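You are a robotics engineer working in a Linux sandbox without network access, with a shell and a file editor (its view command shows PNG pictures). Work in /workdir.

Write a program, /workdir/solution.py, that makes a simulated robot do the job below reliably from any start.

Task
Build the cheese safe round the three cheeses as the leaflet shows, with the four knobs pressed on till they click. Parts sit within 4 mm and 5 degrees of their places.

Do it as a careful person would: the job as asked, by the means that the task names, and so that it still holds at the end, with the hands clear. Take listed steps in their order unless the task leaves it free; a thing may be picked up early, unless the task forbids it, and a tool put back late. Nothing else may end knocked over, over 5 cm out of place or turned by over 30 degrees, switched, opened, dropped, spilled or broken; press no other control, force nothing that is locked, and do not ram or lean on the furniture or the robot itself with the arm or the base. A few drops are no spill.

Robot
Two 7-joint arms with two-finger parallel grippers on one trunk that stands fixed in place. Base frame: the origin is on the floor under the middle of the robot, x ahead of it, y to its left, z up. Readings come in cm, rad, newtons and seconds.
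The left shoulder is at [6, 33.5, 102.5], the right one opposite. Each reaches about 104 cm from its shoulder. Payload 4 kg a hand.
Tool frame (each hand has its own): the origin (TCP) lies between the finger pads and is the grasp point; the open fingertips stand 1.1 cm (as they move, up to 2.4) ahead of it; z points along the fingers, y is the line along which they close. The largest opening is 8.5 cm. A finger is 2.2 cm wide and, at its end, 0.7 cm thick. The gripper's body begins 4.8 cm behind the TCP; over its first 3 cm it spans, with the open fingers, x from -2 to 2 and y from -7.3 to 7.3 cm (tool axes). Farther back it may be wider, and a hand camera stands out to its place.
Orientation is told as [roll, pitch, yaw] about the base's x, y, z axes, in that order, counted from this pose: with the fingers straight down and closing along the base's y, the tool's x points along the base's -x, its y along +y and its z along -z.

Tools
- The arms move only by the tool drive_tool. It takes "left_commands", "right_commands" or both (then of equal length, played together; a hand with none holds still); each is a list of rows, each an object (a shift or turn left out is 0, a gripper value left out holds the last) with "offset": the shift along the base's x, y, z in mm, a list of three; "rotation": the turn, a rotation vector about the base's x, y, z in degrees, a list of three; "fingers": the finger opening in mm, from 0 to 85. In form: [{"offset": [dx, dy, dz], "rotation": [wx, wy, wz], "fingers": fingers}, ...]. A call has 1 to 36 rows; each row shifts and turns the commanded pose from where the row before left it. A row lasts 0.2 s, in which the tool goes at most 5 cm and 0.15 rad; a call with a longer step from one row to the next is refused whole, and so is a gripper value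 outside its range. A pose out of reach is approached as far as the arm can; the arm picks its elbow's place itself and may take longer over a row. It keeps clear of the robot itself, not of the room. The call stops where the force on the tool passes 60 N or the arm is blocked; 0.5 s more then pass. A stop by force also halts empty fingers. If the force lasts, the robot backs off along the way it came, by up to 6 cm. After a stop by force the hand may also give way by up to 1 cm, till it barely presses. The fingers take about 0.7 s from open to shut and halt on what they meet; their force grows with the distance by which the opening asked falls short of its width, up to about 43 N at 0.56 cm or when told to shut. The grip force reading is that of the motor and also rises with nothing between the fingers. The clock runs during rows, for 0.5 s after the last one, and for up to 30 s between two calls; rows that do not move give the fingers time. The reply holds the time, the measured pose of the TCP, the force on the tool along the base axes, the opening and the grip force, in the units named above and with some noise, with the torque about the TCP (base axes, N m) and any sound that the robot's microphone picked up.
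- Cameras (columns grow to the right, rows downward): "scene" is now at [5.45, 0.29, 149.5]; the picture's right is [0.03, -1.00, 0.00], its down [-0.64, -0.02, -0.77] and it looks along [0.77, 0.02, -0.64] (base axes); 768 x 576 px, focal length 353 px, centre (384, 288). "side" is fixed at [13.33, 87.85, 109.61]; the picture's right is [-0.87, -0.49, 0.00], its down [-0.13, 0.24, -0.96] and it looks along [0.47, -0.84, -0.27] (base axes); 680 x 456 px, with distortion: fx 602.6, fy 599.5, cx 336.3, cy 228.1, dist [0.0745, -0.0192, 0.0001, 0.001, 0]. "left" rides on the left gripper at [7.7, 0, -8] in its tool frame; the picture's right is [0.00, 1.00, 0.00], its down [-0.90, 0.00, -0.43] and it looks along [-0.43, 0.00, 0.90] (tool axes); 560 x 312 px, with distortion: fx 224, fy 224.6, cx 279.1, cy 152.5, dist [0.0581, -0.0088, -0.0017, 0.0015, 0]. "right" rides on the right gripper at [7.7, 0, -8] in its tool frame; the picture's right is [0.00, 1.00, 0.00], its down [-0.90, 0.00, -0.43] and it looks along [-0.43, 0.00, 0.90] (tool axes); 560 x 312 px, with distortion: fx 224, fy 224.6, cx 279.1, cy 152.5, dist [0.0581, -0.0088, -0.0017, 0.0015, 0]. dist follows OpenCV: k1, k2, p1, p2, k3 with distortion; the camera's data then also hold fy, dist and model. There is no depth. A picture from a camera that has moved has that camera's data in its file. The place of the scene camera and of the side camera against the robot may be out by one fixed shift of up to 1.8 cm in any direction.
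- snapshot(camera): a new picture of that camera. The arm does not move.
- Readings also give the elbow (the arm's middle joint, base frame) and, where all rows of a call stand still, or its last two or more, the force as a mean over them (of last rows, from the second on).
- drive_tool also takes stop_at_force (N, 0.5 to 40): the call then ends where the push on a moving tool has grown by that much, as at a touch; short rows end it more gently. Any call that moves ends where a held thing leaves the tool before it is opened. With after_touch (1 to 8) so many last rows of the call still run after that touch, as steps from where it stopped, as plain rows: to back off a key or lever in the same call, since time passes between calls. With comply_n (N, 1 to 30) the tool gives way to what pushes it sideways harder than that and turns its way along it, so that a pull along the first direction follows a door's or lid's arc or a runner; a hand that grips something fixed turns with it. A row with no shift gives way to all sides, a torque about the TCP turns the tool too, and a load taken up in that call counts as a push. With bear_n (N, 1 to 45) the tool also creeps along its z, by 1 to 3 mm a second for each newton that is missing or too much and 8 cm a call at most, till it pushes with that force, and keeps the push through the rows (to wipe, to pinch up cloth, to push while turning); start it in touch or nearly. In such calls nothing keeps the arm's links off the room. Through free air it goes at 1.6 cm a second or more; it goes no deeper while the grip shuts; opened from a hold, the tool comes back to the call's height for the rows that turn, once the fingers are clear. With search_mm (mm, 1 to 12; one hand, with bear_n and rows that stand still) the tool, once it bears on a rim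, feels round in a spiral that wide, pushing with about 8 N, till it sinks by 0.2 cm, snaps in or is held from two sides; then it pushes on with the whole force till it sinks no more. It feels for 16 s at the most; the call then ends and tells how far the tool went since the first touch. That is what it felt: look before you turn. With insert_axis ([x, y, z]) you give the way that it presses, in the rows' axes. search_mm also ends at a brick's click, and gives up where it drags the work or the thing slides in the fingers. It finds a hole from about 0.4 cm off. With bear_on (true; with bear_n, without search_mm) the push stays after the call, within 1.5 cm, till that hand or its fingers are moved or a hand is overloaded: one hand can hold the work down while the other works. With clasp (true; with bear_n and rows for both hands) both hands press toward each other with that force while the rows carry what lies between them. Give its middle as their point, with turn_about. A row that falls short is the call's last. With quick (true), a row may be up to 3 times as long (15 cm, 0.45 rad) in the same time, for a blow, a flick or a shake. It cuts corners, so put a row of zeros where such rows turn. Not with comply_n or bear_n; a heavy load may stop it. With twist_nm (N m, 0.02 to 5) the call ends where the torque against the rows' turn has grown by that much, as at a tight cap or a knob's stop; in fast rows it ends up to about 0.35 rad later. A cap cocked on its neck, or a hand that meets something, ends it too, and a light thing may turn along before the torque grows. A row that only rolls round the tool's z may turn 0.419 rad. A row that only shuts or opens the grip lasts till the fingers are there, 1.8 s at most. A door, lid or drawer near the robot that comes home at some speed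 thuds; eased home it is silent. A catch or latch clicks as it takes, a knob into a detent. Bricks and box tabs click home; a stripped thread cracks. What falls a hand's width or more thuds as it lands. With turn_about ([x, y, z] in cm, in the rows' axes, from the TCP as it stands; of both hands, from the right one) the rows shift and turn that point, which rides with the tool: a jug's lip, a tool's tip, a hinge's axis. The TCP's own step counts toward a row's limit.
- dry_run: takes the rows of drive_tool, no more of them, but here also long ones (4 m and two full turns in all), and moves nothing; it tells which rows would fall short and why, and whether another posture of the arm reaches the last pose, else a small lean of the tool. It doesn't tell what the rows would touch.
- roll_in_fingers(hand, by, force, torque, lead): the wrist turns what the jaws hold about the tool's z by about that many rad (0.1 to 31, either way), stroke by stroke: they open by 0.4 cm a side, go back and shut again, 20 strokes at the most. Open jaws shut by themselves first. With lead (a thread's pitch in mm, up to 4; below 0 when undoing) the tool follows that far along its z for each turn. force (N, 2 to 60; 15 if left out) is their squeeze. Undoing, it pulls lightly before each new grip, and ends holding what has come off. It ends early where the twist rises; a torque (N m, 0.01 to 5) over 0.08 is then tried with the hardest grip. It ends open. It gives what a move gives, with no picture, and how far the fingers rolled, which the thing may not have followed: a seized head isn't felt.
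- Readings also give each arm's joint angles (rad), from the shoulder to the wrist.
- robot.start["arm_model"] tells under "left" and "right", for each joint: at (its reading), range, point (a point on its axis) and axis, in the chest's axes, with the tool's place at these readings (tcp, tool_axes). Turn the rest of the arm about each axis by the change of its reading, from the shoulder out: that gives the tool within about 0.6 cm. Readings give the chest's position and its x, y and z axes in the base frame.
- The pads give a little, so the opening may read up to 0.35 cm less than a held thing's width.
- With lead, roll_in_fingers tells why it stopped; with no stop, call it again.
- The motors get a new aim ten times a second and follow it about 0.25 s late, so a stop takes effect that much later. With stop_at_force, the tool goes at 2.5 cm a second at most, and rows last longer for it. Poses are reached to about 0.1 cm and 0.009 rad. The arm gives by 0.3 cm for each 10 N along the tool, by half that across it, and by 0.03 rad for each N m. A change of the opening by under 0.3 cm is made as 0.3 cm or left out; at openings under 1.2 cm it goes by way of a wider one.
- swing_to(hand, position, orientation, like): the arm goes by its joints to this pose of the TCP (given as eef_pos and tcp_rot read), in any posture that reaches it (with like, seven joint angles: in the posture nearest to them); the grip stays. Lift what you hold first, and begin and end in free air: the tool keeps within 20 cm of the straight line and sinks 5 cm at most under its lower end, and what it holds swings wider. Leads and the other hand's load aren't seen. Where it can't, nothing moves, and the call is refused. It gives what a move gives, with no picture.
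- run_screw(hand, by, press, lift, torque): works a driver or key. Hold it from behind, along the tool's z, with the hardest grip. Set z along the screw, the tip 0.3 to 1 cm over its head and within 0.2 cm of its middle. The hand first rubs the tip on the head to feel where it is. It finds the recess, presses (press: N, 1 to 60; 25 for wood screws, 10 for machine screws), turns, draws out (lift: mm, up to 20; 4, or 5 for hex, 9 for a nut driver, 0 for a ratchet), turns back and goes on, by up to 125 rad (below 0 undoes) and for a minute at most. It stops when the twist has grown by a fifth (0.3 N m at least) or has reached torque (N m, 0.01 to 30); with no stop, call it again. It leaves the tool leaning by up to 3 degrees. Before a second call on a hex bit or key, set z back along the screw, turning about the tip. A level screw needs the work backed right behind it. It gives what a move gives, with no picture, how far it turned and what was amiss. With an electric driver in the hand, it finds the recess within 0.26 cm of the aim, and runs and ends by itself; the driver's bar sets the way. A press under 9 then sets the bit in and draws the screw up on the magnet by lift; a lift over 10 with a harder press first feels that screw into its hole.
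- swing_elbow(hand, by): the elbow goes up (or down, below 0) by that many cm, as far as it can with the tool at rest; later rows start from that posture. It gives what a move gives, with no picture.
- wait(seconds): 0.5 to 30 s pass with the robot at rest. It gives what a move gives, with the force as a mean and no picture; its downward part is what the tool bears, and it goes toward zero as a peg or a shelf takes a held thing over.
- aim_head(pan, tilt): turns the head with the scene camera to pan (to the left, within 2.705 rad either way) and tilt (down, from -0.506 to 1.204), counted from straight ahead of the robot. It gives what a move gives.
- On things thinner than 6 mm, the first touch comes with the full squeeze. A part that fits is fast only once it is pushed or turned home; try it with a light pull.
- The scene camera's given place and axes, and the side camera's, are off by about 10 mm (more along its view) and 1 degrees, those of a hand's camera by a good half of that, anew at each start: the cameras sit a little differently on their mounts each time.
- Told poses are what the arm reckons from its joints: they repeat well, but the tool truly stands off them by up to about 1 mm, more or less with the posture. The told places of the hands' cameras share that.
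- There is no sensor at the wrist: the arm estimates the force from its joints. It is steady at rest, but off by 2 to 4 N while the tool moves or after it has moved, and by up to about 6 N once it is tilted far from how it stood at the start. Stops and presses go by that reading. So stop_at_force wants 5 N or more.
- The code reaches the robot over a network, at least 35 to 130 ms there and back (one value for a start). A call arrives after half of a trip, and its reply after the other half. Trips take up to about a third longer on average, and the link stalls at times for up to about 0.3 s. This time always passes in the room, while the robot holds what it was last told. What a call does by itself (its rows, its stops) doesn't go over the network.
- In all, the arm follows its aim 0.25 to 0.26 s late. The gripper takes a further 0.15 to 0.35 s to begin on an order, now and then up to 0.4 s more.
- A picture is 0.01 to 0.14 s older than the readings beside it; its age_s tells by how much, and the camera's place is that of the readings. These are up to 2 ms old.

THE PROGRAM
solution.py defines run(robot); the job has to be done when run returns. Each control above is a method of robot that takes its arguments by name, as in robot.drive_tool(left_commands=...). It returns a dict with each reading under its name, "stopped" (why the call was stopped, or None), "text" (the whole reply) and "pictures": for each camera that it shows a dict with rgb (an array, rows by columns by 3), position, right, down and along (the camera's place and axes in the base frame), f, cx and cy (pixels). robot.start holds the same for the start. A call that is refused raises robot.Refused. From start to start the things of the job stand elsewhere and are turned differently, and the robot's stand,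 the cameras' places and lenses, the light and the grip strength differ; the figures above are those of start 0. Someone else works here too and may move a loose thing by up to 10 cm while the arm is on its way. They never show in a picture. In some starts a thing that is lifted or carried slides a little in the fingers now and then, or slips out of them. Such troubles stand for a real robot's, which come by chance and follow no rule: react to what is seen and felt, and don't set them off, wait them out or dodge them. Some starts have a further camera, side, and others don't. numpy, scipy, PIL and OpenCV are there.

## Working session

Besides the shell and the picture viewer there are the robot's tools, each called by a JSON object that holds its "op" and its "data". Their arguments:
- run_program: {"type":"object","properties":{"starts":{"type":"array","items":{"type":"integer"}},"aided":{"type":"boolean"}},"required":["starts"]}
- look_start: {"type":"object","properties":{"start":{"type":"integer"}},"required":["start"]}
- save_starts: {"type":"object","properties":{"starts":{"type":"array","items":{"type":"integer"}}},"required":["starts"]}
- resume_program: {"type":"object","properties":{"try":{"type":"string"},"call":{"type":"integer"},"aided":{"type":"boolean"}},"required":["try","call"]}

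Start 0 reads:
clock: 0.0
left_eef_pos: [43.24, 15.71, 107.65]
left_tcp_rot: [0.0, 0.0, 0.0]
left_force: [0.0, 0.0, 0.0]
left_moment: [0.0, 0.0, 0.0]
left_width: 8.51
left_grip_force: 0.2
left_joint angles: [0.002, 0.291, -0.588, 1.468, 0.162, 1.431, 2.55]
left_elbow: [17.7, 33.6, 142.88]
right_eef_pos: [31.17, -56.98, 98.67]
right_tcp_rot: [0.0, 0.0, -0.002]
right_force: [0.0, 0.0, 0.0]
right_moment: [0.0, 0.0, 0.0]
right_width: 8.51
right_grip_force: 0.0
right_joint angles: [-0.667, 0.161, 0.115, 1.887, -0.021, 1.096, -2.353]
right_elbow: [11.0, -37.6, 144.01]
chest position: [0.01, -0.0, 102.5]
chest axes: [[1.0, 0.0, 0.0], [0.0, 1.0, 0.0], [0.0, 0.0, 1.0]]
head pan, tilt: [0.026, 0.696]
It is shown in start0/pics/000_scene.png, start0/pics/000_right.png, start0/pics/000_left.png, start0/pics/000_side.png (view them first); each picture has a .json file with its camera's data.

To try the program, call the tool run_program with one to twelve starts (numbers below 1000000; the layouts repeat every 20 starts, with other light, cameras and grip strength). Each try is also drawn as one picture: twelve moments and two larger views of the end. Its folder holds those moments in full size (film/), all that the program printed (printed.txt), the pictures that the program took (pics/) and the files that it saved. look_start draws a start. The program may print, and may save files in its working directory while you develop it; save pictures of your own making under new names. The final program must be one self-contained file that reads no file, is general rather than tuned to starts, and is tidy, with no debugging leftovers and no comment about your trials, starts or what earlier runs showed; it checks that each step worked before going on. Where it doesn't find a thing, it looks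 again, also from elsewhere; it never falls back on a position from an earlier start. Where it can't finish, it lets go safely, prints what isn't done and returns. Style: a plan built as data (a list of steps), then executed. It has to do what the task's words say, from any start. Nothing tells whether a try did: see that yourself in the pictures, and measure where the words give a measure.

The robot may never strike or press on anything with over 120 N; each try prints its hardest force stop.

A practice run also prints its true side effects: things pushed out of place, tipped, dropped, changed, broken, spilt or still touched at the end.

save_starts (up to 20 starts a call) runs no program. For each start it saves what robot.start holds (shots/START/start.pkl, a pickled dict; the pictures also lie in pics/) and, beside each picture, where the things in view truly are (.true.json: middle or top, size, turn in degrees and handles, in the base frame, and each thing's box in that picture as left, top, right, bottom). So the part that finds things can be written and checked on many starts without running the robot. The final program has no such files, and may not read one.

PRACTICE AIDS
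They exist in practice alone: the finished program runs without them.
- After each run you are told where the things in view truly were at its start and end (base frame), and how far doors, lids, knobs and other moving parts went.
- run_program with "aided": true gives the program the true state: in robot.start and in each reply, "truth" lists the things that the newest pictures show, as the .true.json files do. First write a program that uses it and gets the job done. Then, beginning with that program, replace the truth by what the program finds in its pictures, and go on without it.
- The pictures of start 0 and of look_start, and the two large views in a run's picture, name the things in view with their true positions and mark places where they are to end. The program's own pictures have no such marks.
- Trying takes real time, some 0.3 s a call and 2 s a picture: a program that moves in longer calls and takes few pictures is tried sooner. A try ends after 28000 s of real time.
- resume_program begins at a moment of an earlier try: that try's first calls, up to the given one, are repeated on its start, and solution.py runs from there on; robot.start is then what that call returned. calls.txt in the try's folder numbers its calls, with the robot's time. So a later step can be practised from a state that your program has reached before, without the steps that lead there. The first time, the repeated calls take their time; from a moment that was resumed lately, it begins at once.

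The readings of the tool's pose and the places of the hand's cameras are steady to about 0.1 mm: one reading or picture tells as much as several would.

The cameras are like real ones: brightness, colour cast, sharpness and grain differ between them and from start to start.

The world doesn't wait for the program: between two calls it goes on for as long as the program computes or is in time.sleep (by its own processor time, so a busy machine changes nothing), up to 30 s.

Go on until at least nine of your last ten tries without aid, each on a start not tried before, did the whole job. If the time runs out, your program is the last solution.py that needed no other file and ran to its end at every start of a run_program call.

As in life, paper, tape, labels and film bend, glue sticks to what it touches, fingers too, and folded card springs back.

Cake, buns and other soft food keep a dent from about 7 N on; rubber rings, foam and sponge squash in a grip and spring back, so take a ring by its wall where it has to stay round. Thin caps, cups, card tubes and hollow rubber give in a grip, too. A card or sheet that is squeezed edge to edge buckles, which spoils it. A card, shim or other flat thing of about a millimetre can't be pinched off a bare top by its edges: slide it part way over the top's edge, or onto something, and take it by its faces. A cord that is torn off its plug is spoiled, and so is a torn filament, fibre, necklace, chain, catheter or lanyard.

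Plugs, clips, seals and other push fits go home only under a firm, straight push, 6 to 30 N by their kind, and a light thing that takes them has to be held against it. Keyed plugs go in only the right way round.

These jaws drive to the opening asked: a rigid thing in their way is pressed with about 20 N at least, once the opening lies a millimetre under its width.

```bash
cd /workdir; ls -laR . | head -50; for f in start0/pics/*.json; do echo $f; cat $f; echo; done; nproc; free -g
```

```text
.:
total 16
drwxr-xr-x  4 agent agent 4096 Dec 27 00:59 .
drwxr-xr-x 22 root  root  4096 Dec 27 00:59 ..
drwxr-xr-x  2 agent agent 4096 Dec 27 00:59 pics
drwxr-xr-x  3 agent agent 4096 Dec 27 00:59 start0

./pics:
total 8
drwxr-xr-x 2 agent agent 4096 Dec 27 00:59 .
drwxr-xr-x 4 agent agent 4096 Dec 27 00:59 ..

./start0:
total 12
drwxr-xr-x 3 agent agent 4096 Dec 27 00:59 .
drwxr-xr-x 4 agent agent 4096 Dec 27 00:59 ..
drwxr-xr-x 2 agent agent 4096 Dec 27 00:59 pics

./start0/pics:
total 1484
drwxr-xr-x 2 agent agent   4096 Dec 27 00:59 .
drwxr-xr-x 3 agent agent   4096 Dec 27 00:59 ..
-rw-r--r-- 1 agent agent    272 Jan  1  1970 000_left.json
-rw-r--r-- 1 agent agent 245099 Jan  1  1970 000_left.png
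-rw-r--r-- 1 agent agent    266 Jan  1  1970 000_right.json
-rw-r--r-- 1 agent agent 237572 Jan  1  1970 000_right.png
-rw-r--r-- 1 agent agent    192 Jan  1  1970 000_scene.json
-rw-r--r-- 1 agent agent 588037 Jan  1  1970 000_scene.png
-rw-r--r-- 1 agent agent    273 Jan  1  1970 000_side.json
-rw-r--r-- 1 agent agent 416217 Jan  1  1970 000_side.png
start0/pics/000_left.json
{"position": [35.5, 15.62, 115.65], "right": [-0.0007, 1.0, 0.0026], "down": [0.9027, -0.0005, 0.4305], "along": [0.4305, 0.0027, -0.9027], "f": 224.0, "cx": 279.1, "cy": 152.5, "fy": 224.6, "dist": [0.0581, -0.0088, -0.0017, 0.0015, 0], "model": "radial", "age_s": 0.106}
start0/pics/000_right.json
{"position": [23.46, -56.94, 106.74], "right": [0.0007, 1.0, 0.002], "down": [0.9028, -0.0015, 0.43], "along": [0.43, 0.0015, -0.9028], "f": 224.0, "cx": 279.1, "cy": 152.5, "fy": 224.6, "dist": [0.0581, -0.0088, -0.0017, 0.0015, 0], "model": "radial", "age_s": 0.1}
start0/pics/000_scene.json
{"position": [5.45, 0.29, 149.5], "right": [0.0269, -0.9996, 0.0], "down": [-0.6411, -0.0173, -0.7673], "along": [0.767, 0.0207, -0.6413], "f": 353.4, "cx": 384.0, "cy": 288.0, "age_s": 0.099}
start0/pics/000_side.json
{"position": [13.33, 87.85, 109.61], "right": [-0.8719, -0.4897, 0.0], "down": [-0.1328, 0.2364, -0.9625], "along": [0.4714, -0.8392, -0.2712], "f": 602.6, "cx": 336.3, "cy": 228.1, "fy": 599.5, "dist": [0.0745, -0.0192, 0.0001, 0.001, 0], "model": "radial", "age_s": 0.09}
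2
               total        used        free      shared  buff/cache   available
Mem:               3           0           3           0           0           3
Swap:              0           0           0
```

View /workdir/start0/pics/000_scene.png

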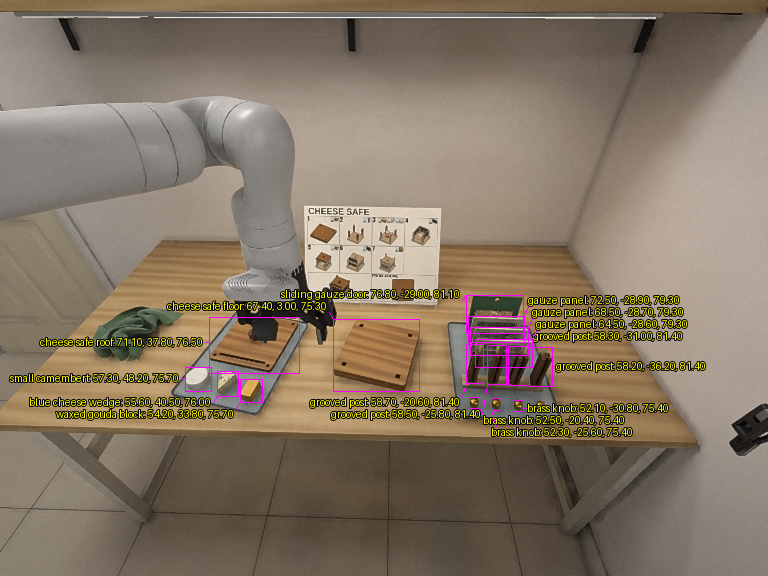

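View /workdir/start0/pics/000_right.png

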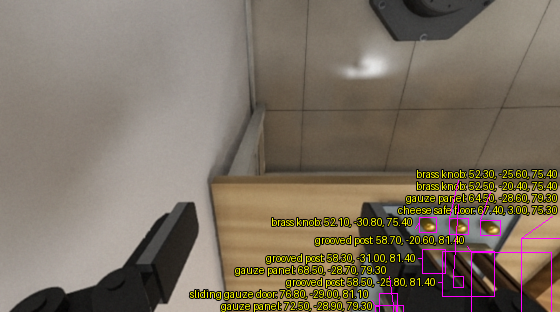

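View /workdir/start0/pics/000_left.png

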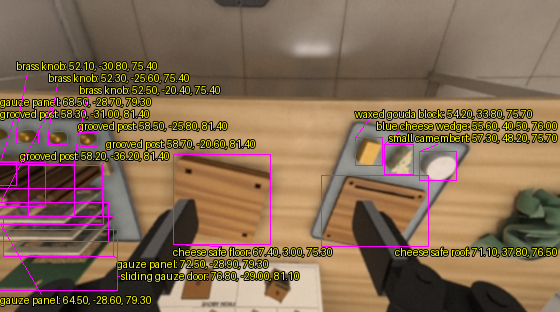

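View /workdir/start0/pics/000_side.png

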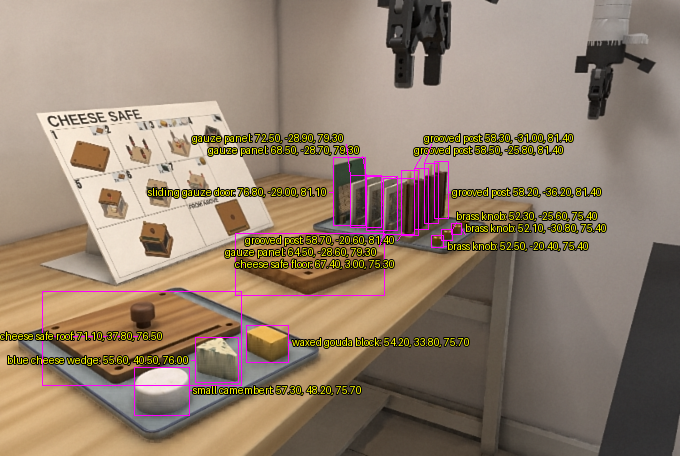

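{"op": "save_starts", "data": {"starts": [0,1,2,3,4,5,6,7,8,9,10,11,12,13,14,15,16,17,18,19]}}

```text
shots/0: start.pkl, pics/000_scene.true.json, pics/000_right.true.json, pics/000_left.true.json, pics/000_side.true.json
shots/1: start.pkl, pics/000_scene.true.json, pics/000_right.true.json, pics/000_left.true.json, pics/000_side.true.json
shots/2: start.pkl, pics/000_scene.true.json, pics/000_right.true.json, pics/000_left.true.json, pics/000_side.true.json
shots/3: start.pkl, pics/000_scene.true.json, pics/000_right.true.json, pics/000_left.true.json, pics/000_side.true.json
shots/4: start.pkl, pics/000_scene.true.json, pics/000_right.true.json, pics/000_left.true.json, pics/000_side.true.json
shots/5: start.pkl, pics/000_scene.true.json, pics/000_right.true.json, pics/000_left.true.json, pics/000_side.true.json
shots/6: start.pkl, pics/000_scene.true.json, pics/000_right.true.json, pics/000_left.true.json, pics/000_side.true.json
shots/7: start.pkl, pics/000_scene.true.json, pics/000_right.true.json, pics/000_left.true.json, pics/000_side.true.json
shots/8: start.pkl, pics/000_scene.true.json, pics/000_right.true.json, pics/000_left.true.json, pics/000_side.true.json
shots/9: start.pkl, pics/000_scene.true.json, pics/000_right.true.json, pics/000_left.true.json, pics/000_side.true.json
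shots/10: start.pkl, pics/000_scene.true.json, pics/000_right.true.json, pics/000_left.true.json, pics/000_side.true.json
shots/11: start.pkl, pics/000_scene.true.json, pics/000_right.true.json, pics/000_left.true.json, pics/000_side.true.json
shots/12: start.pkl, pics/000_scene.true.json, pics/000_right.true.json, pics/000_left.true.json, pics/000_side.true.json
shots/13: start.pkl, pics/000_scene.true.json, pics/000_right.true.json, pics/000_left.true.json, pics/000_side.true.json
shots/14: start.pkl, pics/000_scene.true.json, pics/000_right.true.json, pics/000_left.true.json, pics/000_side.true.json
shots/15: start.pkl, pics/000_scene.true.json, pics/000_right.true.json, pics/000_left.true.json, pics/000_side.true.json
shots/16: start.pkl, pics/000_scene.true.json, pics/000_right.true.json, pics/000_left.true.json, pics/000_side.true.json
shots/17: start.pkl, pics/000_scene.true.json, pics/000_right.true.json, pics/000_left.true.json, pics/000_side.true.json
shots/18: start.pkl, pics/000_scene.true.json, pics/000_right.true.json, pics/000_left.true.json, pics/000_side.true.json
shots/19: start.pkl, pics/000_scene.true.json, pics/000_right.true.json, pics/000_left.true.json, pics/000_side.true.json
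```

```bash
cd /workdir; ls -R shots/0; cat shots/0/pics/000_scene.true.json; echo; python3 -c "
import pickle
s=pickle.load(open('shots/0/start.pkl','rb'))
for k,v in s.items():
    if k=='pictures':
        for c,p in v.items(): print(c,{a:(b.shape if hasattr(b,'shape') and a=='rgb' else b) for a,b in p.items()})
    else: print(k,repr(v))
"; python3 -V; python3 -c "import cv2,scipy,numpy;print(cv2.__version__,scipy.__version__,numpy.__version__)"; pip list 2>/dev/null; which gcc g++
```

```text
shots/0:
pics
start.pkl

shots/0/pics:
000_left.json
000_left.png
000_left.true.json
000_right.json
000_right.png
000_right.true.json
000_scene.json
000_scene.png
000_scene.true.json
000_side.json
000_side.png
000_side.true.json
{"time_s": 0.0, "things": [{"name": "cheese safe floor", "centre": [67.4, 3.0, 75.3], "size": [19.0, 19.0, 2.6], "yaw": -104.0, "tilt": 0, "foot_top_z": [74.0, 76.6], "box": [333, 319, 419, 391]}, {"name": "grooved post", "centre": [58.7, -20.6, 81.4], "size": [2.2, 2.2, 14.1], "yaw": -92.0, "tilt": 0, "foot_top_z": [74.4, 88.5], "box": [466, 344, 483, 383]}, {"name": "grooved post", "centre": [58.5, -25.8, 81.4], "size": [2.2, 2.2, 14.1], "yaw": -2.0, "tilt": 0, "foot_top_z": [74.4, 88.5], "box": [487, 345, 506, 384]}, {"name": "grooved post", "centre": [58.3, -31.0, 81.4], "size": [2.2, 2.2, 14.1], "yaw": -92.0, "tilt": 0, "foot_top_z": [74.4, 88.5], "box": [508, 346, 529, 385]}, {"name": "grooved post", "centre": [58.2, -36.2, 81.4], "size": [2.2, 2.2, 14.1], "yaw": -2.0, "tilt": 0, "foot_top_z": [74.4, 88.5], "box": [529, 347, 552, 386]}, {"name": "gauze panel", "centre": [64.5, -28.6, 79.3], "size": [13.2, 0.5, 9.8], "yaw": -92.0, "tilt": 0, "foot_top_z": [74.4, 84.2], "box": [475, 339, 532, 367]}, {"name": "gauze panel", "centre": [68.5, -28.7,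 79.3], "size": [13.2, 0.5, 9.8], "yaw": -92.0, "tilt": 0, "foot_top_z": [74.4, 84.2], "box": [470, 327, 528, 355]}, {"name": "gauze panel", "centre": [72.5, -28.9, 79.3], "size": [13.2, 0.5, 9.8], "yaw": -92.0, "tilt": 0, "foot_top_z": [74.4, 84.2], "box": [468, 316, 524, 342]}, {"name": "sliding gauze door", "centre": [76.8, -29.0, 81.1], "size": [13.2, 0.5, 13.4], "yaw": -92.0, "tilt": 3, "foot_top_z": [74.4, 87.8], "box": [466, 295, 523, 333]}, {"name": "small camembert", "centre": [57.3, 48.2, 75.7], "size": [5.4, 5.4, 2.6], "yaw": -12.0, "tilt": 0, "foot_top_z": [74.4, 77.0], "box": [185, 367, 211, 391]}, {"name": "blue cheese wedge", "centre": [55.6, 40.5, 76.0], "size": [5.2, 3.6, 3.2], "yaw": -12.0, "tilt": 0, "foot_top_z": [74.4, 77.6], "box": [217, 371, 238, 396]}, {"name": "waxed gouda block", "centre": [54.2, 33.8, 75.7], "size": [4.6, 2.8, 2.6], "yaw": -12.0, "tilt": 0, "foot_top_z": [74.4, 77.0], "box": [240, 379, 262, 402]}, {"name": "cheese safe roof", "centre": [71.1, 37.8, 76.5], "size": [18.2, 18.2, 4.2], "yaw": -102.0, "tilt": 0, "foot_top_z": [74.4, 78.6], "box": [209, 317, 299, 373]}, {"name": "brass knob", "centre": [52.5, -20.4, 75.4], "size": [2.1, 2.1, 2.0], "yaw": -92.0, "tilt": 0, "foot_top_z": [74.4, 76.4], "box": [469, 397, 479, 408]}, {"name": "brass knob", "centre": [52.3, -25.6, 75.4], "size": [2.1, 2.1, 2.0], "yaw": -92.0, "tilt": 0, "foot_top_z": [74.4, 76.4], "box": [491, 398, 501, 410]}, {"name": "brass knob", "centre": [52.1, -30.8, 75.4], "size": [2.1, 2.1, 2.0], "yaw": -92.0, "tilt": 0, "foot_top_z": [74.4, 76.4], "box": [513, 400, 523, 411]}]}
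stopped None
text 'clock: 0.0\nleft_eef_pos: [43.24, 15.71, 107.65]\nleft_tcp_rot: [0.0, 0.0, 0.0]\nleft_force: [0.0, 0.0, 0.0]\nleft_moment: [0.0, 0.0, 0.0]\nleft_width: 8.51\nleft_grip_force: 0.2\nleft_joint angles: [0.002, 0.291, -0.588, 1.468, 0.162, 1.431, 2.55]\nleft_elbow: [17.7, 33.6, 142.88]\nright_eef_pos: [31.17, -56.98, 98.67]\nright_tcp_rot: [0.0, 0.0, -0.002]\nright_force: [0.0, 0.0, 0.0]\nright_moment: [0.0, 0.0, 0.0]\nright_width: 8.51\nright_grip_force: 0.0\nright_joint angles: [-0.667, 0.161, 0.115, 1.887, -0.021, 1.096, -2.353]\nright_elbow: [11.0, -37.6, 144.01]\nchest position: [0.01, -0.0, 102.5]\nchest axes: [[1.0, 0.0, 0.0], [0.0, 1.0, 0.0], [0.0, 0.0, 1.0]]\nhead pan, tilt: [0.026, 0.696]'
clock 0.0
left_eef_pos [43.24, 15.71, 107.65]
left_tcp_rot [0.0, 0.0, 0.0]
left_force [0.0, 0.0, 0.0]
left_moment [0.0, 0.0, 0.0]
left_width 8.51
left_grip_force 0.2
left_joint angles [0.002, 0.291, -0.588, 1.468, 0.162, 1.431, 2.55]
left_elbow [17.7, 33.6, 142.88]
right_eef_pos [31.17, -56.98, 98.67]
right_tcp_rot [0.0, 0.0, -0.002]
right_force [0.0, 0.0, 0.0]
right_moment [0.0, 0.0, 0.0]
right_width 8.51
right_grip_force 0.0
right_joint angles [-0.667, 0.161, 0.115, 1.887, -0.021, 1.096, -2.353]
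right_elbow [11.0, -37.6, 144.01]
chest position [0.01, -0.0, 102.5]
chest axes [[1.0, 0.0, 0.0], [0.0, 1.0, 0.0], [0.0, 0.0, 1.0]]
head pan, tilt [0.026, 0.696]
scene {'position': array([  5.45,   0.29, 149.5 ]), 'right': array([ 0.0269, -0.9996,  0.    ]), 'down': array([-0.6411, -0.0173, -0.7673]), 'along': array([ 0.767 ,  0.0207, -0.6413]), 'f': 353.4, 'cx': 384.0, 'cy': 288.0, 'age_s': 0.099, 'rgb': (576, 768, 3)}
right {'position': array([ 23.46, -56.94, 106.74]), 'right': array([7.e-04, 1.e+00, 2.e-03]), 'down': array([ 0.9028, -0.0015,  0.43  ]), 'along': array([ 0.43  ,  0.0015, -0.9028]), 'f': 224.0, 'cx': 279.1, 'cy': 152.5, 'fy': 224.6, 'dist': array([ 0.0581, -0.0088, -0.0017,  0.0015,  0.    ]), 'model': 'radial', 'age_s': 0.1, 'rgb': (312, 560, 3)}
left {'position': array([ 35.5 ,  15.62, 115.65]), 'right': array([-7.0e-04,  1.0e+00,  2.6e-03]), 'down': array([ 9.027e-01, -5.000e-04,  4.305e-01]), 'along': array([ 0.4305,  0.0027, -0.9027]), 'f': 224.0, 'cx': 279.1, 'cy': 152.5, 'fy': 224.6, 'dist': array([ 0.0581, -0.0088, -0.0017,  0.0015,  0.    ]), 'model': 'radial', 'age_s': 0.106, 'rgb': (312, 560, 3)}
side {'position': array([ 13.33,  87.85, 109.61]), 'right': array([-0.8719, -0.4897,  0.    ]), 'down': array([-0.1328,  0.2364, -0.9625]), 'along': array([ 0.4714, -0.8392, -0.2712]), 'f': 602.6, 'cx': 336.3, 'cy': 228.1, 'fy': 599.5, 'dist': array([ 0.0745, -0.0192,  0.0001,  0.001 ,  0.    ]), 'model': 'radial', 'age_s': 0.09, 'rgb': (456, 680, 3)}
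arm_model {'left': {'at': [0.0014, 0.2913, -0.58748, 1.468, 0.16179, 1.43047, 2.5494], 'range': [[-3.05433, 3.05433], [-2.19911, 2.19911], [-3.05433, 3.05433], [0.03491, 2.53073], [-3.05433, 3.05433], [-2.04204, 2.04204], [-3.05433, 3.05433]], 'point': [[6.0, 33.0, -12.84], [6.0, 33.54, 0.0], [12.04, 34.17, 20.15], [17.74, 33.63, 40.41], [34.53, 21.58, 37.6], [43.23, 15.71, 36.12], [43.23, 15.7, 19.38]], 'axis': [[0.0, 0.0, -1.0], [0.0015, 1.0, 0.0], [0.2871, -0.0004, 0.9579], [0.5321, 0.8316, -0.1591], [0.8218, -0.5525, -0.1394], [0.558, 0.8298, 0.0005], [0.0006, 0.0002, -1.0]], 'slides': [False, False, False, False, False, False, False], 'tcp': [43.24, 15.71, 5.17], 'tool_axes': [[-1.0, -0.0002, -0.0006], [-0.0002, 1.0, 0.0002], [0.0006, 0.0002, -1.0]]}, 'right': {'at': [-0.66654, 0.15987, 0.11519, 1.8867, -0.02059, 1.09537, -2.3534], 'range': [[-3.05433, 3.05433], [-2.19911, 2.19911], [-3.05433, 3.05433], [0.03491, 2.53073], [-3.05433, 3.05433], [-2.04204, 2.04204], [-3.05433, 3.05433]], 'point': [[6.0, -33.0, -12.84], [5.67, -33.42, 0.0], [7.9, -35.99, 20.77], [10.98, -37.61, 41.53], [24.48, -50.32, 31.99], [31.13, -57.0, 27.15], [31.15, -57.0, 10.4]], 'axis': [[0.0, 0.0, 1.0], [0.6182, 0.786, 0.0], [-0.1251, 0.0984, -0.9873], [0.7034, 0.7106, -0.0183], [-0.6262, 0.6317, 0.457], [0.7102, 0.704, 0.0001], [-0.0006, 0.0005, 1.0]], 'slides': [False, False, False, False, False, False, False], 'tcp': [31.16, -57.0, -3.8], 'tool_axes': [[-1.0, 0.0015, -0.0006], [0.0015, 1.0, -0.0005], [0.0006, -0.0005, -1.0]]}}
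Python 3.13.15
4.12.0 1.16.1 2.3.5which: no gcc in (/usr/local/sbin:/usr/local/bin:/usr/sbin:/usr/bin:/sbin:/bin)
which: no g++ in (/usr/local/sbin:/usr/local/bin:/usr/sbin:/usr/bin:/sbin:/bin)
```

```bash
cd /workdir; mkdir -p dev view; cat > dev/mont.py <<'E'
import sys, numpy as np, cv2, pickle
def mont(ims, cols, out):
    h=max(i.shape[0] for i in ims); w=max(i.shape[1] for i in ims)
    rows=(len(ims)+cols-1)//cols
    M=np.zeros((rows*h,cols*w,3),np.uint8)
    for k,i in enumerate(ims):
        M[k//cols*h:k//cols*h+i.shape[0],k%cols*w:k%cols*w+i.shape[1]]=i
    cv2.imwrite(out,M)
E
python3 -c "
import sys; sys.path.insert(0,'dev')
from mont import *
for g in range(5):
    ims=[]
    for s in range(g*4,g*4+4):
        i=cv2.imread(f'shots/{s}/pics/000_scene.png'); cv2.putText(i,str(s),(10,40),0,1.2,(0,0,255),2); ims.append(i)
    mont(ims,2,f'view/scenes{g}.png')
import json
for s in range(20):
    st=pickle.load(open(f'shots/{s}/start.pkl','rb'))
    print('==',s,st['left_eef_pos'],st['left_tcp_rot'],st['right_eef_pos'],st['right_tcp_rot'],st['chest position'],st['head pan, tilt'],list(st['pictures']), st['pictures']['scene']['f'], st['pictures']['left']['f'])
    T={}
    for c in st['pictures']:
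        for t in json.load(open(f'shots/{s}/pics/000_{c}.true.json'))['things']:
            T[(t['name'],tuple(t['centre']))]=t
    if s<4:
      for t in T.values(): print('  ',t['name'],t['centre'],t['size'],t['yaw'],t['tilt'],t['foot_top_z'])
"
```

```text
== 0 [43.24, 15.71, 107.65] [0.0, 0.0, 0.0] [31.17, -56.98, 98.67] [0.0, 0.0, -0.002] [0.01, -0.0, 102.5] [0.026, 0.696] ['scene', 'right', 'left', 'side'] 353.4 224.0
   cheese safe floor [67.4, 3.0, 75.3] [19.0, 19.0, 2.6] -104.0 0 [74.0, 76.6]
   grooved post [58.7, -20.6, 81.4] [2.2, 2.2, 14.1] -92.0 0 [74.4, 88.5]
   grooved post [58.5, -25.8, 81.4] [2.2, 2.2, 14.1] -2.0 0 [74.4, 88.5]
   grooved post [58.3, -31.0, 81.4] [2.2, 2.2, 14.1] -92.0 0 [74.4, 88.5]
   grooved post [58.2, -36.2, 81.4] [2.2, 2.2, 14.1] -2.0 0 [74.4, 88.5]
   gauze panel [64.5, -28.6, 79.3] [13.2, 0.5, 9.8] -92.0 0 [74.4, 84.2]
   gauze panel [68.5, -28.7, 79.3] [13.2, 0.5, 9.8] -92.0 0 [74.4, 84.2]
   gauze panel [72.5, -28.9, 79.3] [13.2, 0.5, 9.8] -92.0 0 [74.4, 84.2]
   sliding gauze door [76.8, -29.0, 81.1] [13.2, 0.5, 13.4] -92.0 3 [74.4, 87.8]
   small camembert [57.3, 48.2, 75.7] [5.4, 5.4, 2.6] -12.0 0 [74.4, 77.0]
   blue cheese wedge [55.6, 40.5, 76.0] [5.2, 3.6, 3.2] -12.0 0 [74.4, 77.6]
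   waxed gouda block [54.2, 33.8, 75.7] [4.6, 2.8, 2.6] -12.0 0 [74.4, 77.0]
   cheese safe roof [71.1, 37.8, 76.5] [18.2, 18.2, 4.2] -102.0 0 [74.4, 78.6]
   brass knob [52.5, -20.4, 75.4] [2.1, 2.1, 2.0] -92.0 0 [74.4, 76.4]
   brass knob [52.3, -25.6, 75.4] [2.1, 2.1, 2.0] -92.0 0 [74.4, 76.4]
   brass knob [52.1, -30.8, 75.4] [2.1, 2.1, 2.0] -92.0 0 [74.4, 76.4]
== 1 [50.54, 19.96, 105.14] [-0.002, -0.002, 0.002] [48.23, -25.03, 107.05] [0.0, -0.002, 0.0] [0.01, 0.01, 102.48] [0.026, 0.822] ['scene', 'right', 'left', 'side'] 328.2 224.0
   cheese safe floor [53.8, 2.2, 75.3] [19.0, 19.0, 2.6] -65.0 0 [74.0, 76.6]
   grooved post [44.3, -24.8, 81.4] [2.2, 2.2, 14.1] -91.0 0 [74.4, 88.5]
   grooved post [44.3, -30.0, 81.4] [2.2, 2.2, 14.1] -1.0 0 [74.4, 88.5]
   grooved post [44.2, -35.2, 81.4] [2.2, 2.2, 14.1] -91.0 0 [74.4, 88.5]
   grooved post [44.2, -40.4, 81.4] [2.2, 2.2, 14.1] -1.0 0 [74.4, 88.5]
   gauze panel [50.4, -32.7, 79.3] [13.2, 0.5, 9.8] -91.0 0 [74.4, 84.2]
   gauze panel [54.4, -32.7, 79.3] [13.2, 0.5, 9.8] -91.0 0 [74.4, 84.2]
   gauze panel [58.4, -32.7, 79.3] [13.2, 0.5, 9.8] -91.0 0 [74.4, 84.2]
   sliding gauze door [62.7, -32.8, 81.1] [13.2, 0.5, 13.4] -91.0 3 [74.4, 87.8]
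   small camembert [42.5, 41.6, 75.7] [5.4, 5.4, 2.6] -4.0 0 [74.4, 77.0]
   blue cheese wedge [42.0, 33.8, 76.0] [5.2, 3.6, 3.2] -4.0 0 [74.4, 77.6]
   waxed gouda block [41.5, 26.9, 75.7] [4.6, 2.8, 2.6] -4.0 0 [74.4, 77.0]
   cheese safe roof [57.7, 33.3, 76.5] [18.2, 18.2, 4.2] -94.0 0 [74.4, 78.6]
   brass knob [38.1, -24.7, 75.4] [2.1, 2.1, 2.0] -91.0 0 [74.4, 76.4]
   brass knob [38.1, -29.9, 75.4] [2.1, 2.1, 2.0] -91.0 0 [74.4, 76.4]
   brass knob [38.0, -35.1, 75.4] [2.1, 2.1, 2.0] -91.0 0 [74.4, 76.4]
== 2 [50.24, 20.67, 100.01] [0.0, 0.002, 0.0] [43.06, -16.15, 108.89] [0.0, 0.0, 0.002] [-0.01, 0.02, 102.46] [-0.042, 0.789] ['scene', 'right', 'left', 'side'] 344.8 224.0
   cheese safe floor [62.1, 5.4, 75.3] [19.0, 19.0, 2.6] -89.0 0 [74.0, 76.6]
   grooved post [55.3, -21.0, 81.4] [2.2, 2.2, 14.1] -90.0 0 [74.4, 88.5]
   grooved post [55.3, -26.2, 81.4] [2.2, 2.2, 14.1] 0.0 0 [74.4, 88.5]
   grooved post [55.2, -31.4, 81.4] [2.2, 2.2, 14.1] -90.0 0 [74.4, 88.5]
   grooved post [55.2, -36.6, 81.4] [2.2, 2.2, 14.1] 0.0 0 [74.4, 88.5]
   gauze panel [61.3, -28.8, 79.3] [13.2, 0.5, 9.8] -90.0 0 [74.4, 84.2]
   gauze panel [65.3, -28.8, 79.3] [13.2, 0.5, 9.8] -90.0 0 [74.4, 84.2]
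   gauze panel [69.3, -28.9, 79.3] [13.2, 0.5, 9.8] -90.0 0 [74.4, 84.2]
   sliding gauze door [73.6, -28.9, 81.1] [13.2, 0.5, 13.4] -90.0 3 [74.4, 87.8]
   small camembert [48.8, 42.6, 75.7] [5.4, 5.4, 2.6] 15.0 0 [74.4, 77.0]
   blue cheese wedge [50.8, 35.1, 76.0] [5.2, 3.6, 3.2] 15.0 0 [74.4, 77.6]
   waxed gouda block [52.5, 28.4, 75.7] [4.6, 2.8, 2.6] 15.0 0 [74.4, 77.0]
   cheese safe roof [65.8, 39.5, 76.5] [18.2, 18.2, 4.2] -75.0 0 [74.4, 78.6]
   brass knob [49.1, -21.0, 75.4] [2.1, 2.1, 2.0] -90.0 0 [74.4, 76.4]
   brass knob [49.0, -26.2, 75.4] [2.1, 2.1, 2.0] -90.0 0 [74.4, 76.4]
   brass knob [49.0, -31.4, 75.4] [2.1, 2.1, 2.0] -90.0 0 [74.4, 76.4]
== 3 [52.13, 15.37, 99.07] [0.0, 0.0, 0.004] [44.59, -31.01, 103.83] [0.0, 0.0, 0.0] [0.0, -0.01, 102.48] [-0.016, 0.892] ['scene', 'right', 'left', 'side'] 342.8 224.0
   cheese safe floor [52.3, -6.6, 75.3] [19.0, 19.0, 2.6] -86.0 0 [74.0, 76.6]
   grooved post [44.6, -28.3, 81.4] [2.2, 2.2, 14.1] -79.0 0 [74.4, 88.5]
   grooved post [45.6, -33.4, 81.4] [2.2, 2.2, 14.1] 11.0 0 [74.4, 88.5]
   grooved post [46.5, -38.6, 81.4] [2.2, 2.2, 14.1] -79.0 0 [74.4, 88.5]
   grooved post [47.5, -43.7, 81.4] [2.2, 2.2, 14.1] 11.0 0 [74.4, 88.5]
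   gauze panel [52.0, -34.9, 79.3] [13.2, 0.5, 9.8] -79.0 0 [74.4, 84.2]
   gauze panel [56.0, -34.1, 79.3] [13.2, 0.5, 9.8] -79.0 0 [74.4, 84.2]
   gauze panel [59.9, -33.4, 79.3] [13.2, 0.5, 9.8] -79.0 0 [74.4, 84.2]
   sliding gauze door [64.1, -32.6, 81.1] [13.2, 0.5, 13.4] -79.0 3 [74.4, 87.8]
   small camembert [40.4, 35.5, 75.7] [5.4, 5.4, 2.6] -7.0 0 [74.4, 77.0]
   blue cheese wedge [39.5, 27.7, 76.0] [5.2, 3.6, 3.2] -7.0 0 [74.4, 77.6]
   waxed gouda block [38.7, 20.9, 75.7] [4.6, 2.8, 2.6] -7.0 0 [74.4, 77.0]
   cheese safe roof [55.1, 26.4, 76.5] [18.2, 18.2, 4.2] -97.0 0 [74.4, 78.6]
   brass knob [38.5, -29.5, 75.4] [2.1, 2.1, 2.0] -79.0 0 [74.4, 76.4]
   brass knob [39.5, -34.6, 75.4] [2.1, 2.1, 2.0] -79.0 0 [74.4, 76.4]
   brass knob [40.4, -39.7, 75.4] [2.1, 2.1, 2.0] -79.0 0 [74.4, 76.4]
== 4 [52.29, 15.02, 98.95] [0.0, -0.002, 0.002] [44.44, -31.31, 106.66] [-0.002, -0.001, 0.0] [0.01, 0.02, 102.47] [-0.061, 0.803] ['scene', 'right', 'left', 'side'] 352.1 224.0
== 5 [50.5, 20.19, 101.12] [0.0, 0.0, 0.002] [46.91, -27.38, 103.92] [0.0, 0.0, 0.0] [-0.0, -0.02, 102.47] [-0.101, 1.122] ['scene', 'right', 'left', 'side'] 310.2 224.0
== 6 [45.23, 8.18, 104.34] [0.0, -0.001, 0.0] [47.97, -40.38, 106.23] [0.0, -0.002, 0.0] [-0.0, -0.01, 102.47] [-0.173, 0.923] ['scene', 'right', 'left', 'side'] 297.2 224.0
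== 7 [44.18, 12.75, 106.5] [0.0, 0.0, 0.002] [53.92, -38.78, 103.69] [0.0, -0.002, 0.002] [0.02, 0.02, 102.48] [-0.042, 0.911] ['scene', 'right', 'left', 'side'] 290.2 224.0
== 8 [48.38, 24.65, 100.86] [0.0, 0.0, 0.0] [50.93, -18.87, 99.57] [0.0, 0.0, 0.002] [-0.01, 0.02, 102.48] [0.065, 0.949] ['scene', 'right', 'left', 'side'] 377.4 224.0
== 9 [44.25, 12.71, 106.3] [0.0, 0.0, 0.002] [47.74, -26.04, 103.58] [0.0, 0.0, 0.0] [-0.02, -0.01, 102.47] [-0.147, 0.96] ['scene', 'right', 'left', 'side'] 347.3 224.0
== 10 [46.81, 27.71, 103.18] [0.004, -0.002, 0.0] [51.7, -16.71, 102.64] [-0.002, 0.0, -0.002] [-0.02, 0.0, 102.47] [0.154, 1.098] ['scene', 'right', 'left', 'side'] 372.9 224.0
== 11 [50.57, 19.99, 102.46] [0.0, -0.002, 0.001] [50.9, -19.07, 101.78] [0.0, 0.0, 0.0] [0.0, 0.0, 102.48] [0.065, 0.963] ['scene', 'right', 'left', 'side'] 354.3 224.0
== 12 [43.25, 15.55, 109.33] [0.0, 0.0, 0.0] [43.89, -13.59, 104.57] [-0.002, 0.0, 0.002] [-0.02, -0.01, 102.49] [0.03, 0.953] ['scene', 'right', 'left', 'side'] 303.9 224.0
== 13 [43.58, 14.8, 106.33] [-0.002, 0.0, 0.0] [50.4, -20.27, 99.46] [0.0, 0.0, 0.0] [-0.02, 0.0, 102.49] [-0.059, 0.929] ['scene', 'right', 'left', 'side'] 297.0 224.0
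== 14 [51.99, 15.8, 99.89] [0.0, 0.0, 0.002] [46.7, -27.85, 103.97] [0.0, -0.002, 0.0] [0.01, 0.01, 102.47] [-0.147, 0.864] ['scene', 'right', 'left', 'side'] 323.2 224.0
== 15 [51.74, 16.43, 99.1] [0.0, 0.0, 0.0] [50.08, -21.0, 100.72] [0.0, 0.0, 0.001] [-0.01, -0.0, 102.49] [0.077, 0.834] ['scene', 'right', 'left', 'side'] 375.6 224.0
== 16 [49.95, 21.41, 103.9] [0.0, 0.0, -0.001] [50.24, -20.82, 99.5] [0.0, -0.002, -0.002] [0.0, 0.0, 102.49] [-0.157, 0.696] ['scene', 'right', 'left', 'side'] 294.7 224.0
== 17 [37.5, 2.48, 105.58] [0.002, 0.002, -0.002] [50.94, -48.43, 102.81] [0.0, 0.0, 0.002] [0.0, 0.01, 102.49] [-0.168, 1.019] ['scene', 'right', 'left', 'side'] 386.5 224.0
== 18 [52.64, 13.49, 99.88] [0.0, 0.0, 0.0] [35.55, -69.71, 102.07] [0.002, 0.0, 0.002] [-0.01, -0.01, 102.47] [0.115, 0.796] ['scene', 'right', 'left', 'side'] 289.6 224.0
== 19 [42.46, 17.56, 109.34] [0.0, 0.0, 0.0] [50.43, -20.24, 101.66] [0.0, 0.0, 0.0] [0.0, -0.02, 102.48] [-0.04, 0.803] ['scene', 'right', 'left', 'side'] 367.2 224.0
```

View /workdir/view/scenes0.png

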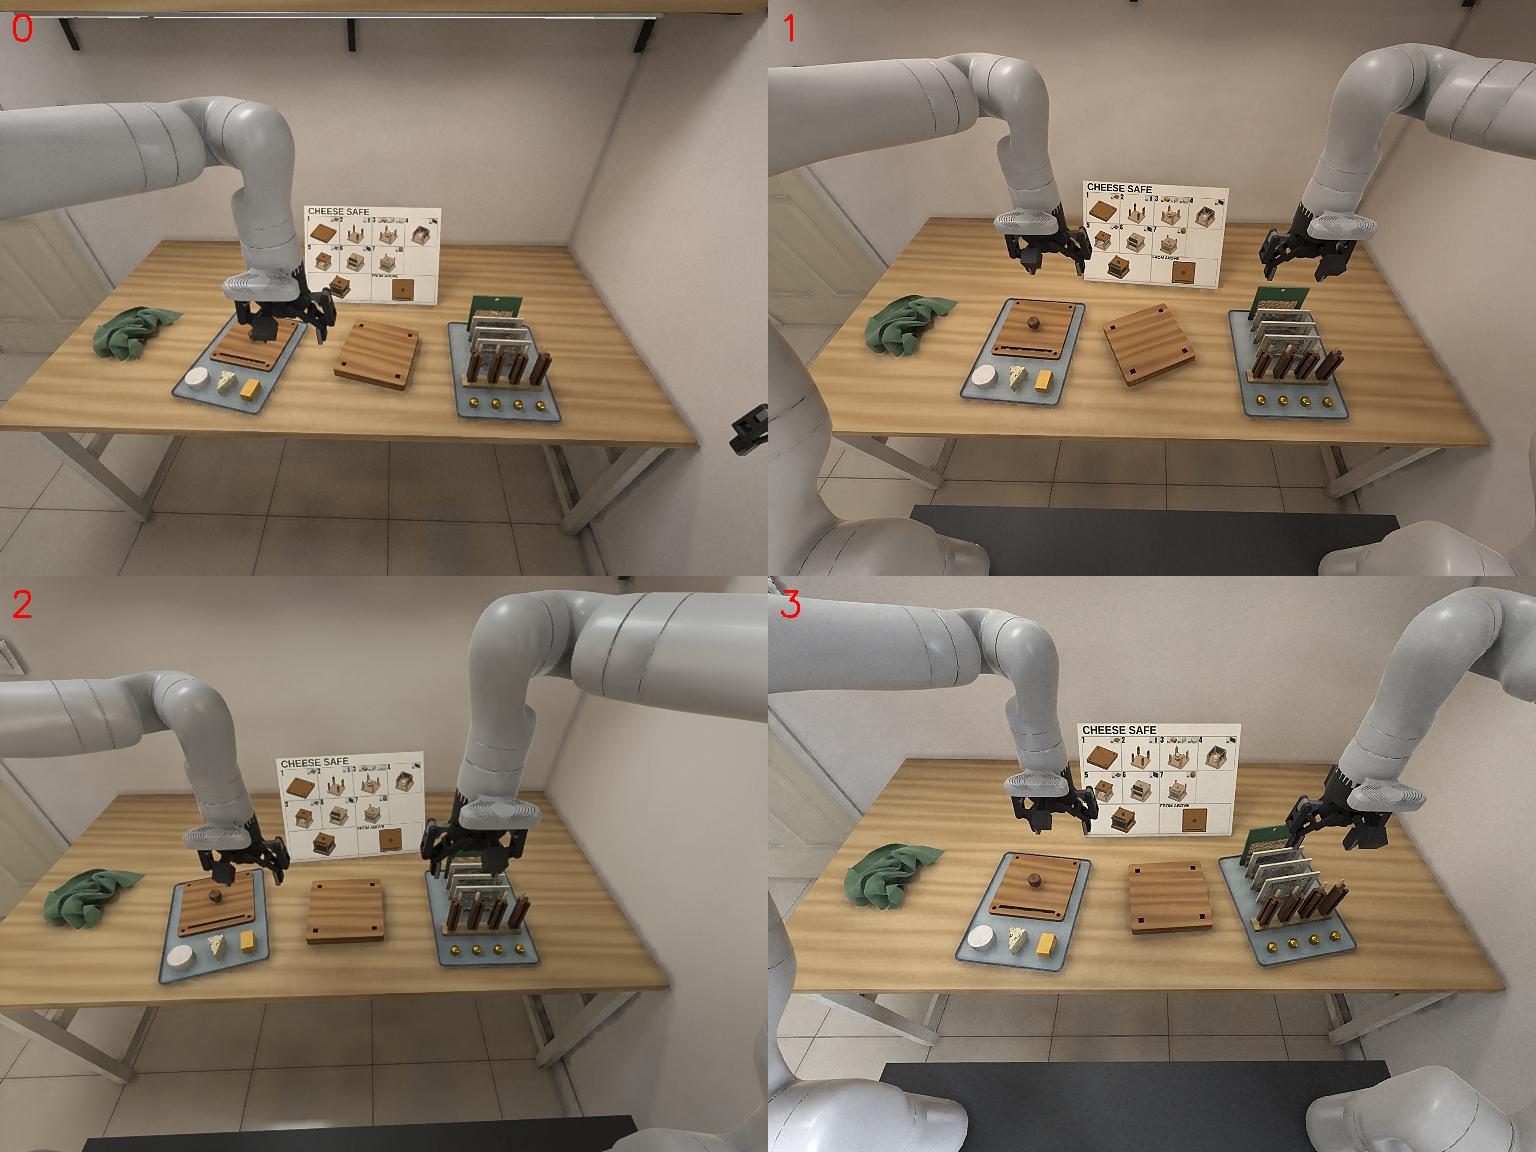

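```bash
cd /workdir; python3 -c "
import sys; sys.path.insert(0,'dev')
from mont import *
ims=[]
for s in range(4,20):
    i=cv2.imread(f'shots/{s}/pics/000_scene.png'); cv2.putText(i,str(s),(10,60),0,2,(0,0,255),3); ims.append(cv2.resize(i,None,fx=.6,fy=.6,interpolation=cv2.INTER_AREA))
mont(ims,4,f'view/scenes.png')
import json
for s in range(20):
    st=pickle.load(open(f'shots/{s}/start.pkl','rb'))
    T={}
    for c in st['pictures']:
        for t in json.load(open(f'shots/{s}/pics/000_{c}.true.json'))['things']:
            T.setdefault(t['name'],t)
    print(s,[(n.split()[-1],T[n]['centre'][:2],T[n]['yaw']) for n in ('cheese safe floor','cheese safe roof','sliding gauze door','grooved post','small camembert') if n in T], T['cheese safe floor']['foot_top_z'], set(T)-{'cheese safe floor','cheese safe roof','sliding gauze door','grooved post','small camembert','gauze panel','brass knob','blue cheese wedge','waxed gouda block'})
"
```

```text
0 [('floor', [67.4, 3.0], -104.0), ('roof', [71.1, 37.8], -102.0), ('door', [76.8, -29.0], -92.0), ('post', [58.7, -20.6], -92.0), ('camembert', [57.3, 48.2], -12.0)] [74.0, 76.6] set()
1 [('floor', [53.8, 2.2], -65.0), ('roof', [57.7, 33.3], -94.0), ('door', [62.7, -32.8], -91.0), ('post', [44.3, -24.8], -91.0), ('camembert', [42.5, 41.6], -4.0)] [74.0, 76.6] set()
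2 [('floor', [62.1, 5.4], -89.0), ('roof', [65.8, 39.5], -75.0), ('door', [73.6, -28.9], -90.0), ('post', [55.3, -21.0], -90.0), ('camembert', [48.8, 42.6], 15.0)] [74.0, 76.6] set()
3 [('floor', [52.3, -6.6], -86.0), ('roof', [55.1, 26.4], -97.0), ('door', [64.1, -32.6], -79.0), ('post', [44.6, -28.3], -79.0), ('camembert', [40.4, 35.5], -7.0)] [74.0, 76.6] set()
4 [('floor', [68.9, -6.2], -88.0), ('roof', [70.5, 23.5], -109.0), ('door', [76.4, -37.2], -97.0), ('post', [59.1, -27.3], -97.0), ('camembert', [58.0, 35.5], -19.0)] [74.0, 76.6] set()
5 [('floor', [48.5, -1.0], -94.0), ('roof', [49.5, 29.7], -100.0), ('door', [58.6, -28.1], -80.0), ('post', [39.1, -23.6], -80.0), ('camembert', [35.4, 39.6], -10.0)] [74.0, 76.6] set()
6 [('floor', [52.8, -7.8], -82.0), ('roof', [57.2, 19.7], -93.0), ('door', [63.9, -39.7], -72.0), ('post', [44.0, -37.9], -72.0), ('camembert', [42.0, 27.9], -3.0)] [74.0, 76.6] set()
7 [('floor', [58.5, -4.9], -105.0), ('roof', [60.2, 27.0], -86.0), ('door', [68.0, -31.6], -68.0), ('post', [48.0, -31.1], -68.0), ('camembert', [44.0, 33.3], 4.0)] [74.0, 76.6] set()
8 [('floor', [57.3, 4.9], -84.0), ('roof', [62.4, 33.4], -105.0), ('door', [67.3, -31.0], -101.0), ('post', [50.8, -19.8], -101.0), ('camembert', [49.1, 44.5], -15.0)] [74.0, 76.6] set()
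9 [('floor', [53.9, -5.0], -91.0), ('roof', [56.4, 26.2], -100.0), ('door', [62.4, -39.5], -97.0), ('post', [45.0, -29.6], -97.0), ('camembert', [42.2, 36.2], -10.0)] [74.0, 76.6] set()
10 [('floor', [53.7, 5.8], -88.0), ('roof', [54.7, 38.0], -90.0), ('door', [62.1, -27.4], -95.0), ('post', [44.5, -18.0], -95.0), ('camembert', [39.0, 45.3], 0.0)] [74.0, 76.6] set()
11 [('floor', [53.2, 5.2], -82.0), ('roof', [56.8, 36.8], -89.0), ('door', [63.4, -24.9], -78.0), ('post', [43.8, -21.0], -78.0), ('camembert', [41.1, 43.9], 1.0)] [74.0, 76.6] set()
12 [('floor', [54.1, 5.4], -97.0), ('roof', [54.8, 34.6], -94.0), ('door', [63.4, -27.6], -102.0), ('post', [47.1, -16.1], -102.0), ('camembert', [39.7, 43.1], -4.0)] [74.0, 76.6] set()
13 [('floor', [57.5, 0.2], -68.0), ('roof', [58.9, 29.4], -97.0), ('door', [68.0, -28.3], -83.0), ('post', [48.8, -22.9], -83.0), ('camembert', [44.2, 38.4], -7.0)] [74.0, 76.6] set()
14 [('floor', [54.2, -5.8], -79.0), ('roof', [56.9, 29.8], -80.0), ('door', [62.4, -39.1], -99.0), ('post', [45.4, -28.5], -99.0), ('camembert', [40.2, 34.3], 10.0)] [74.0, 76.6] set()
15 [('floor', [62.3, 3.0], -102.0), ('roof', [65.6, 33.9], -104.0), ('door', [72.4, -30.2], -101.0), ('post', [55.9, -19.1], -101.0), ('camembert', [52.2, 44.9], -14.0)] [74.0, 76.6] set()
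16 [('floor', [63.3, 0.7], -92.0), ('roof', [65.0, 28.3], -106.0), ('door', [73.2, -30.2], -89.0), ('post', [54.7, -22.7], -89.0), ('camembert', [52.0, 39.7], -16.0)] [74.0, 76.6] set()
17 [('floor', [48.8, -9.3], -112.0), ('roof', [48.7, 19.7], -93.0), ('door', [56.9, -41.4], -96.0), ('post', [39.5, -31.7], -96.0), ('camembert', [33.4, 27.9], -3.0)] [74.0, 76.6] set()
18 [('floor', [67.1, -2.9], -90.0), ('roof', [70.6, 28.6], -89.0), ('door', [78.9, -39.7], -97.0), ('post', [61.5, -29.7], -97.0), ('camembert', [54.9, 35.8], 1.0)] [74.0, 76.6] set()
19 [('floor', [63.8, -0.4], -88.0), ('roof', [67.1, 31.5], -89.0), ('door', [73.4, -30.3], -90.0), ('post', [55.0, -22.5], -90.0), ('camembert', [51.3, 38.6], 1.0)] [74.0, 76.6] set()
```

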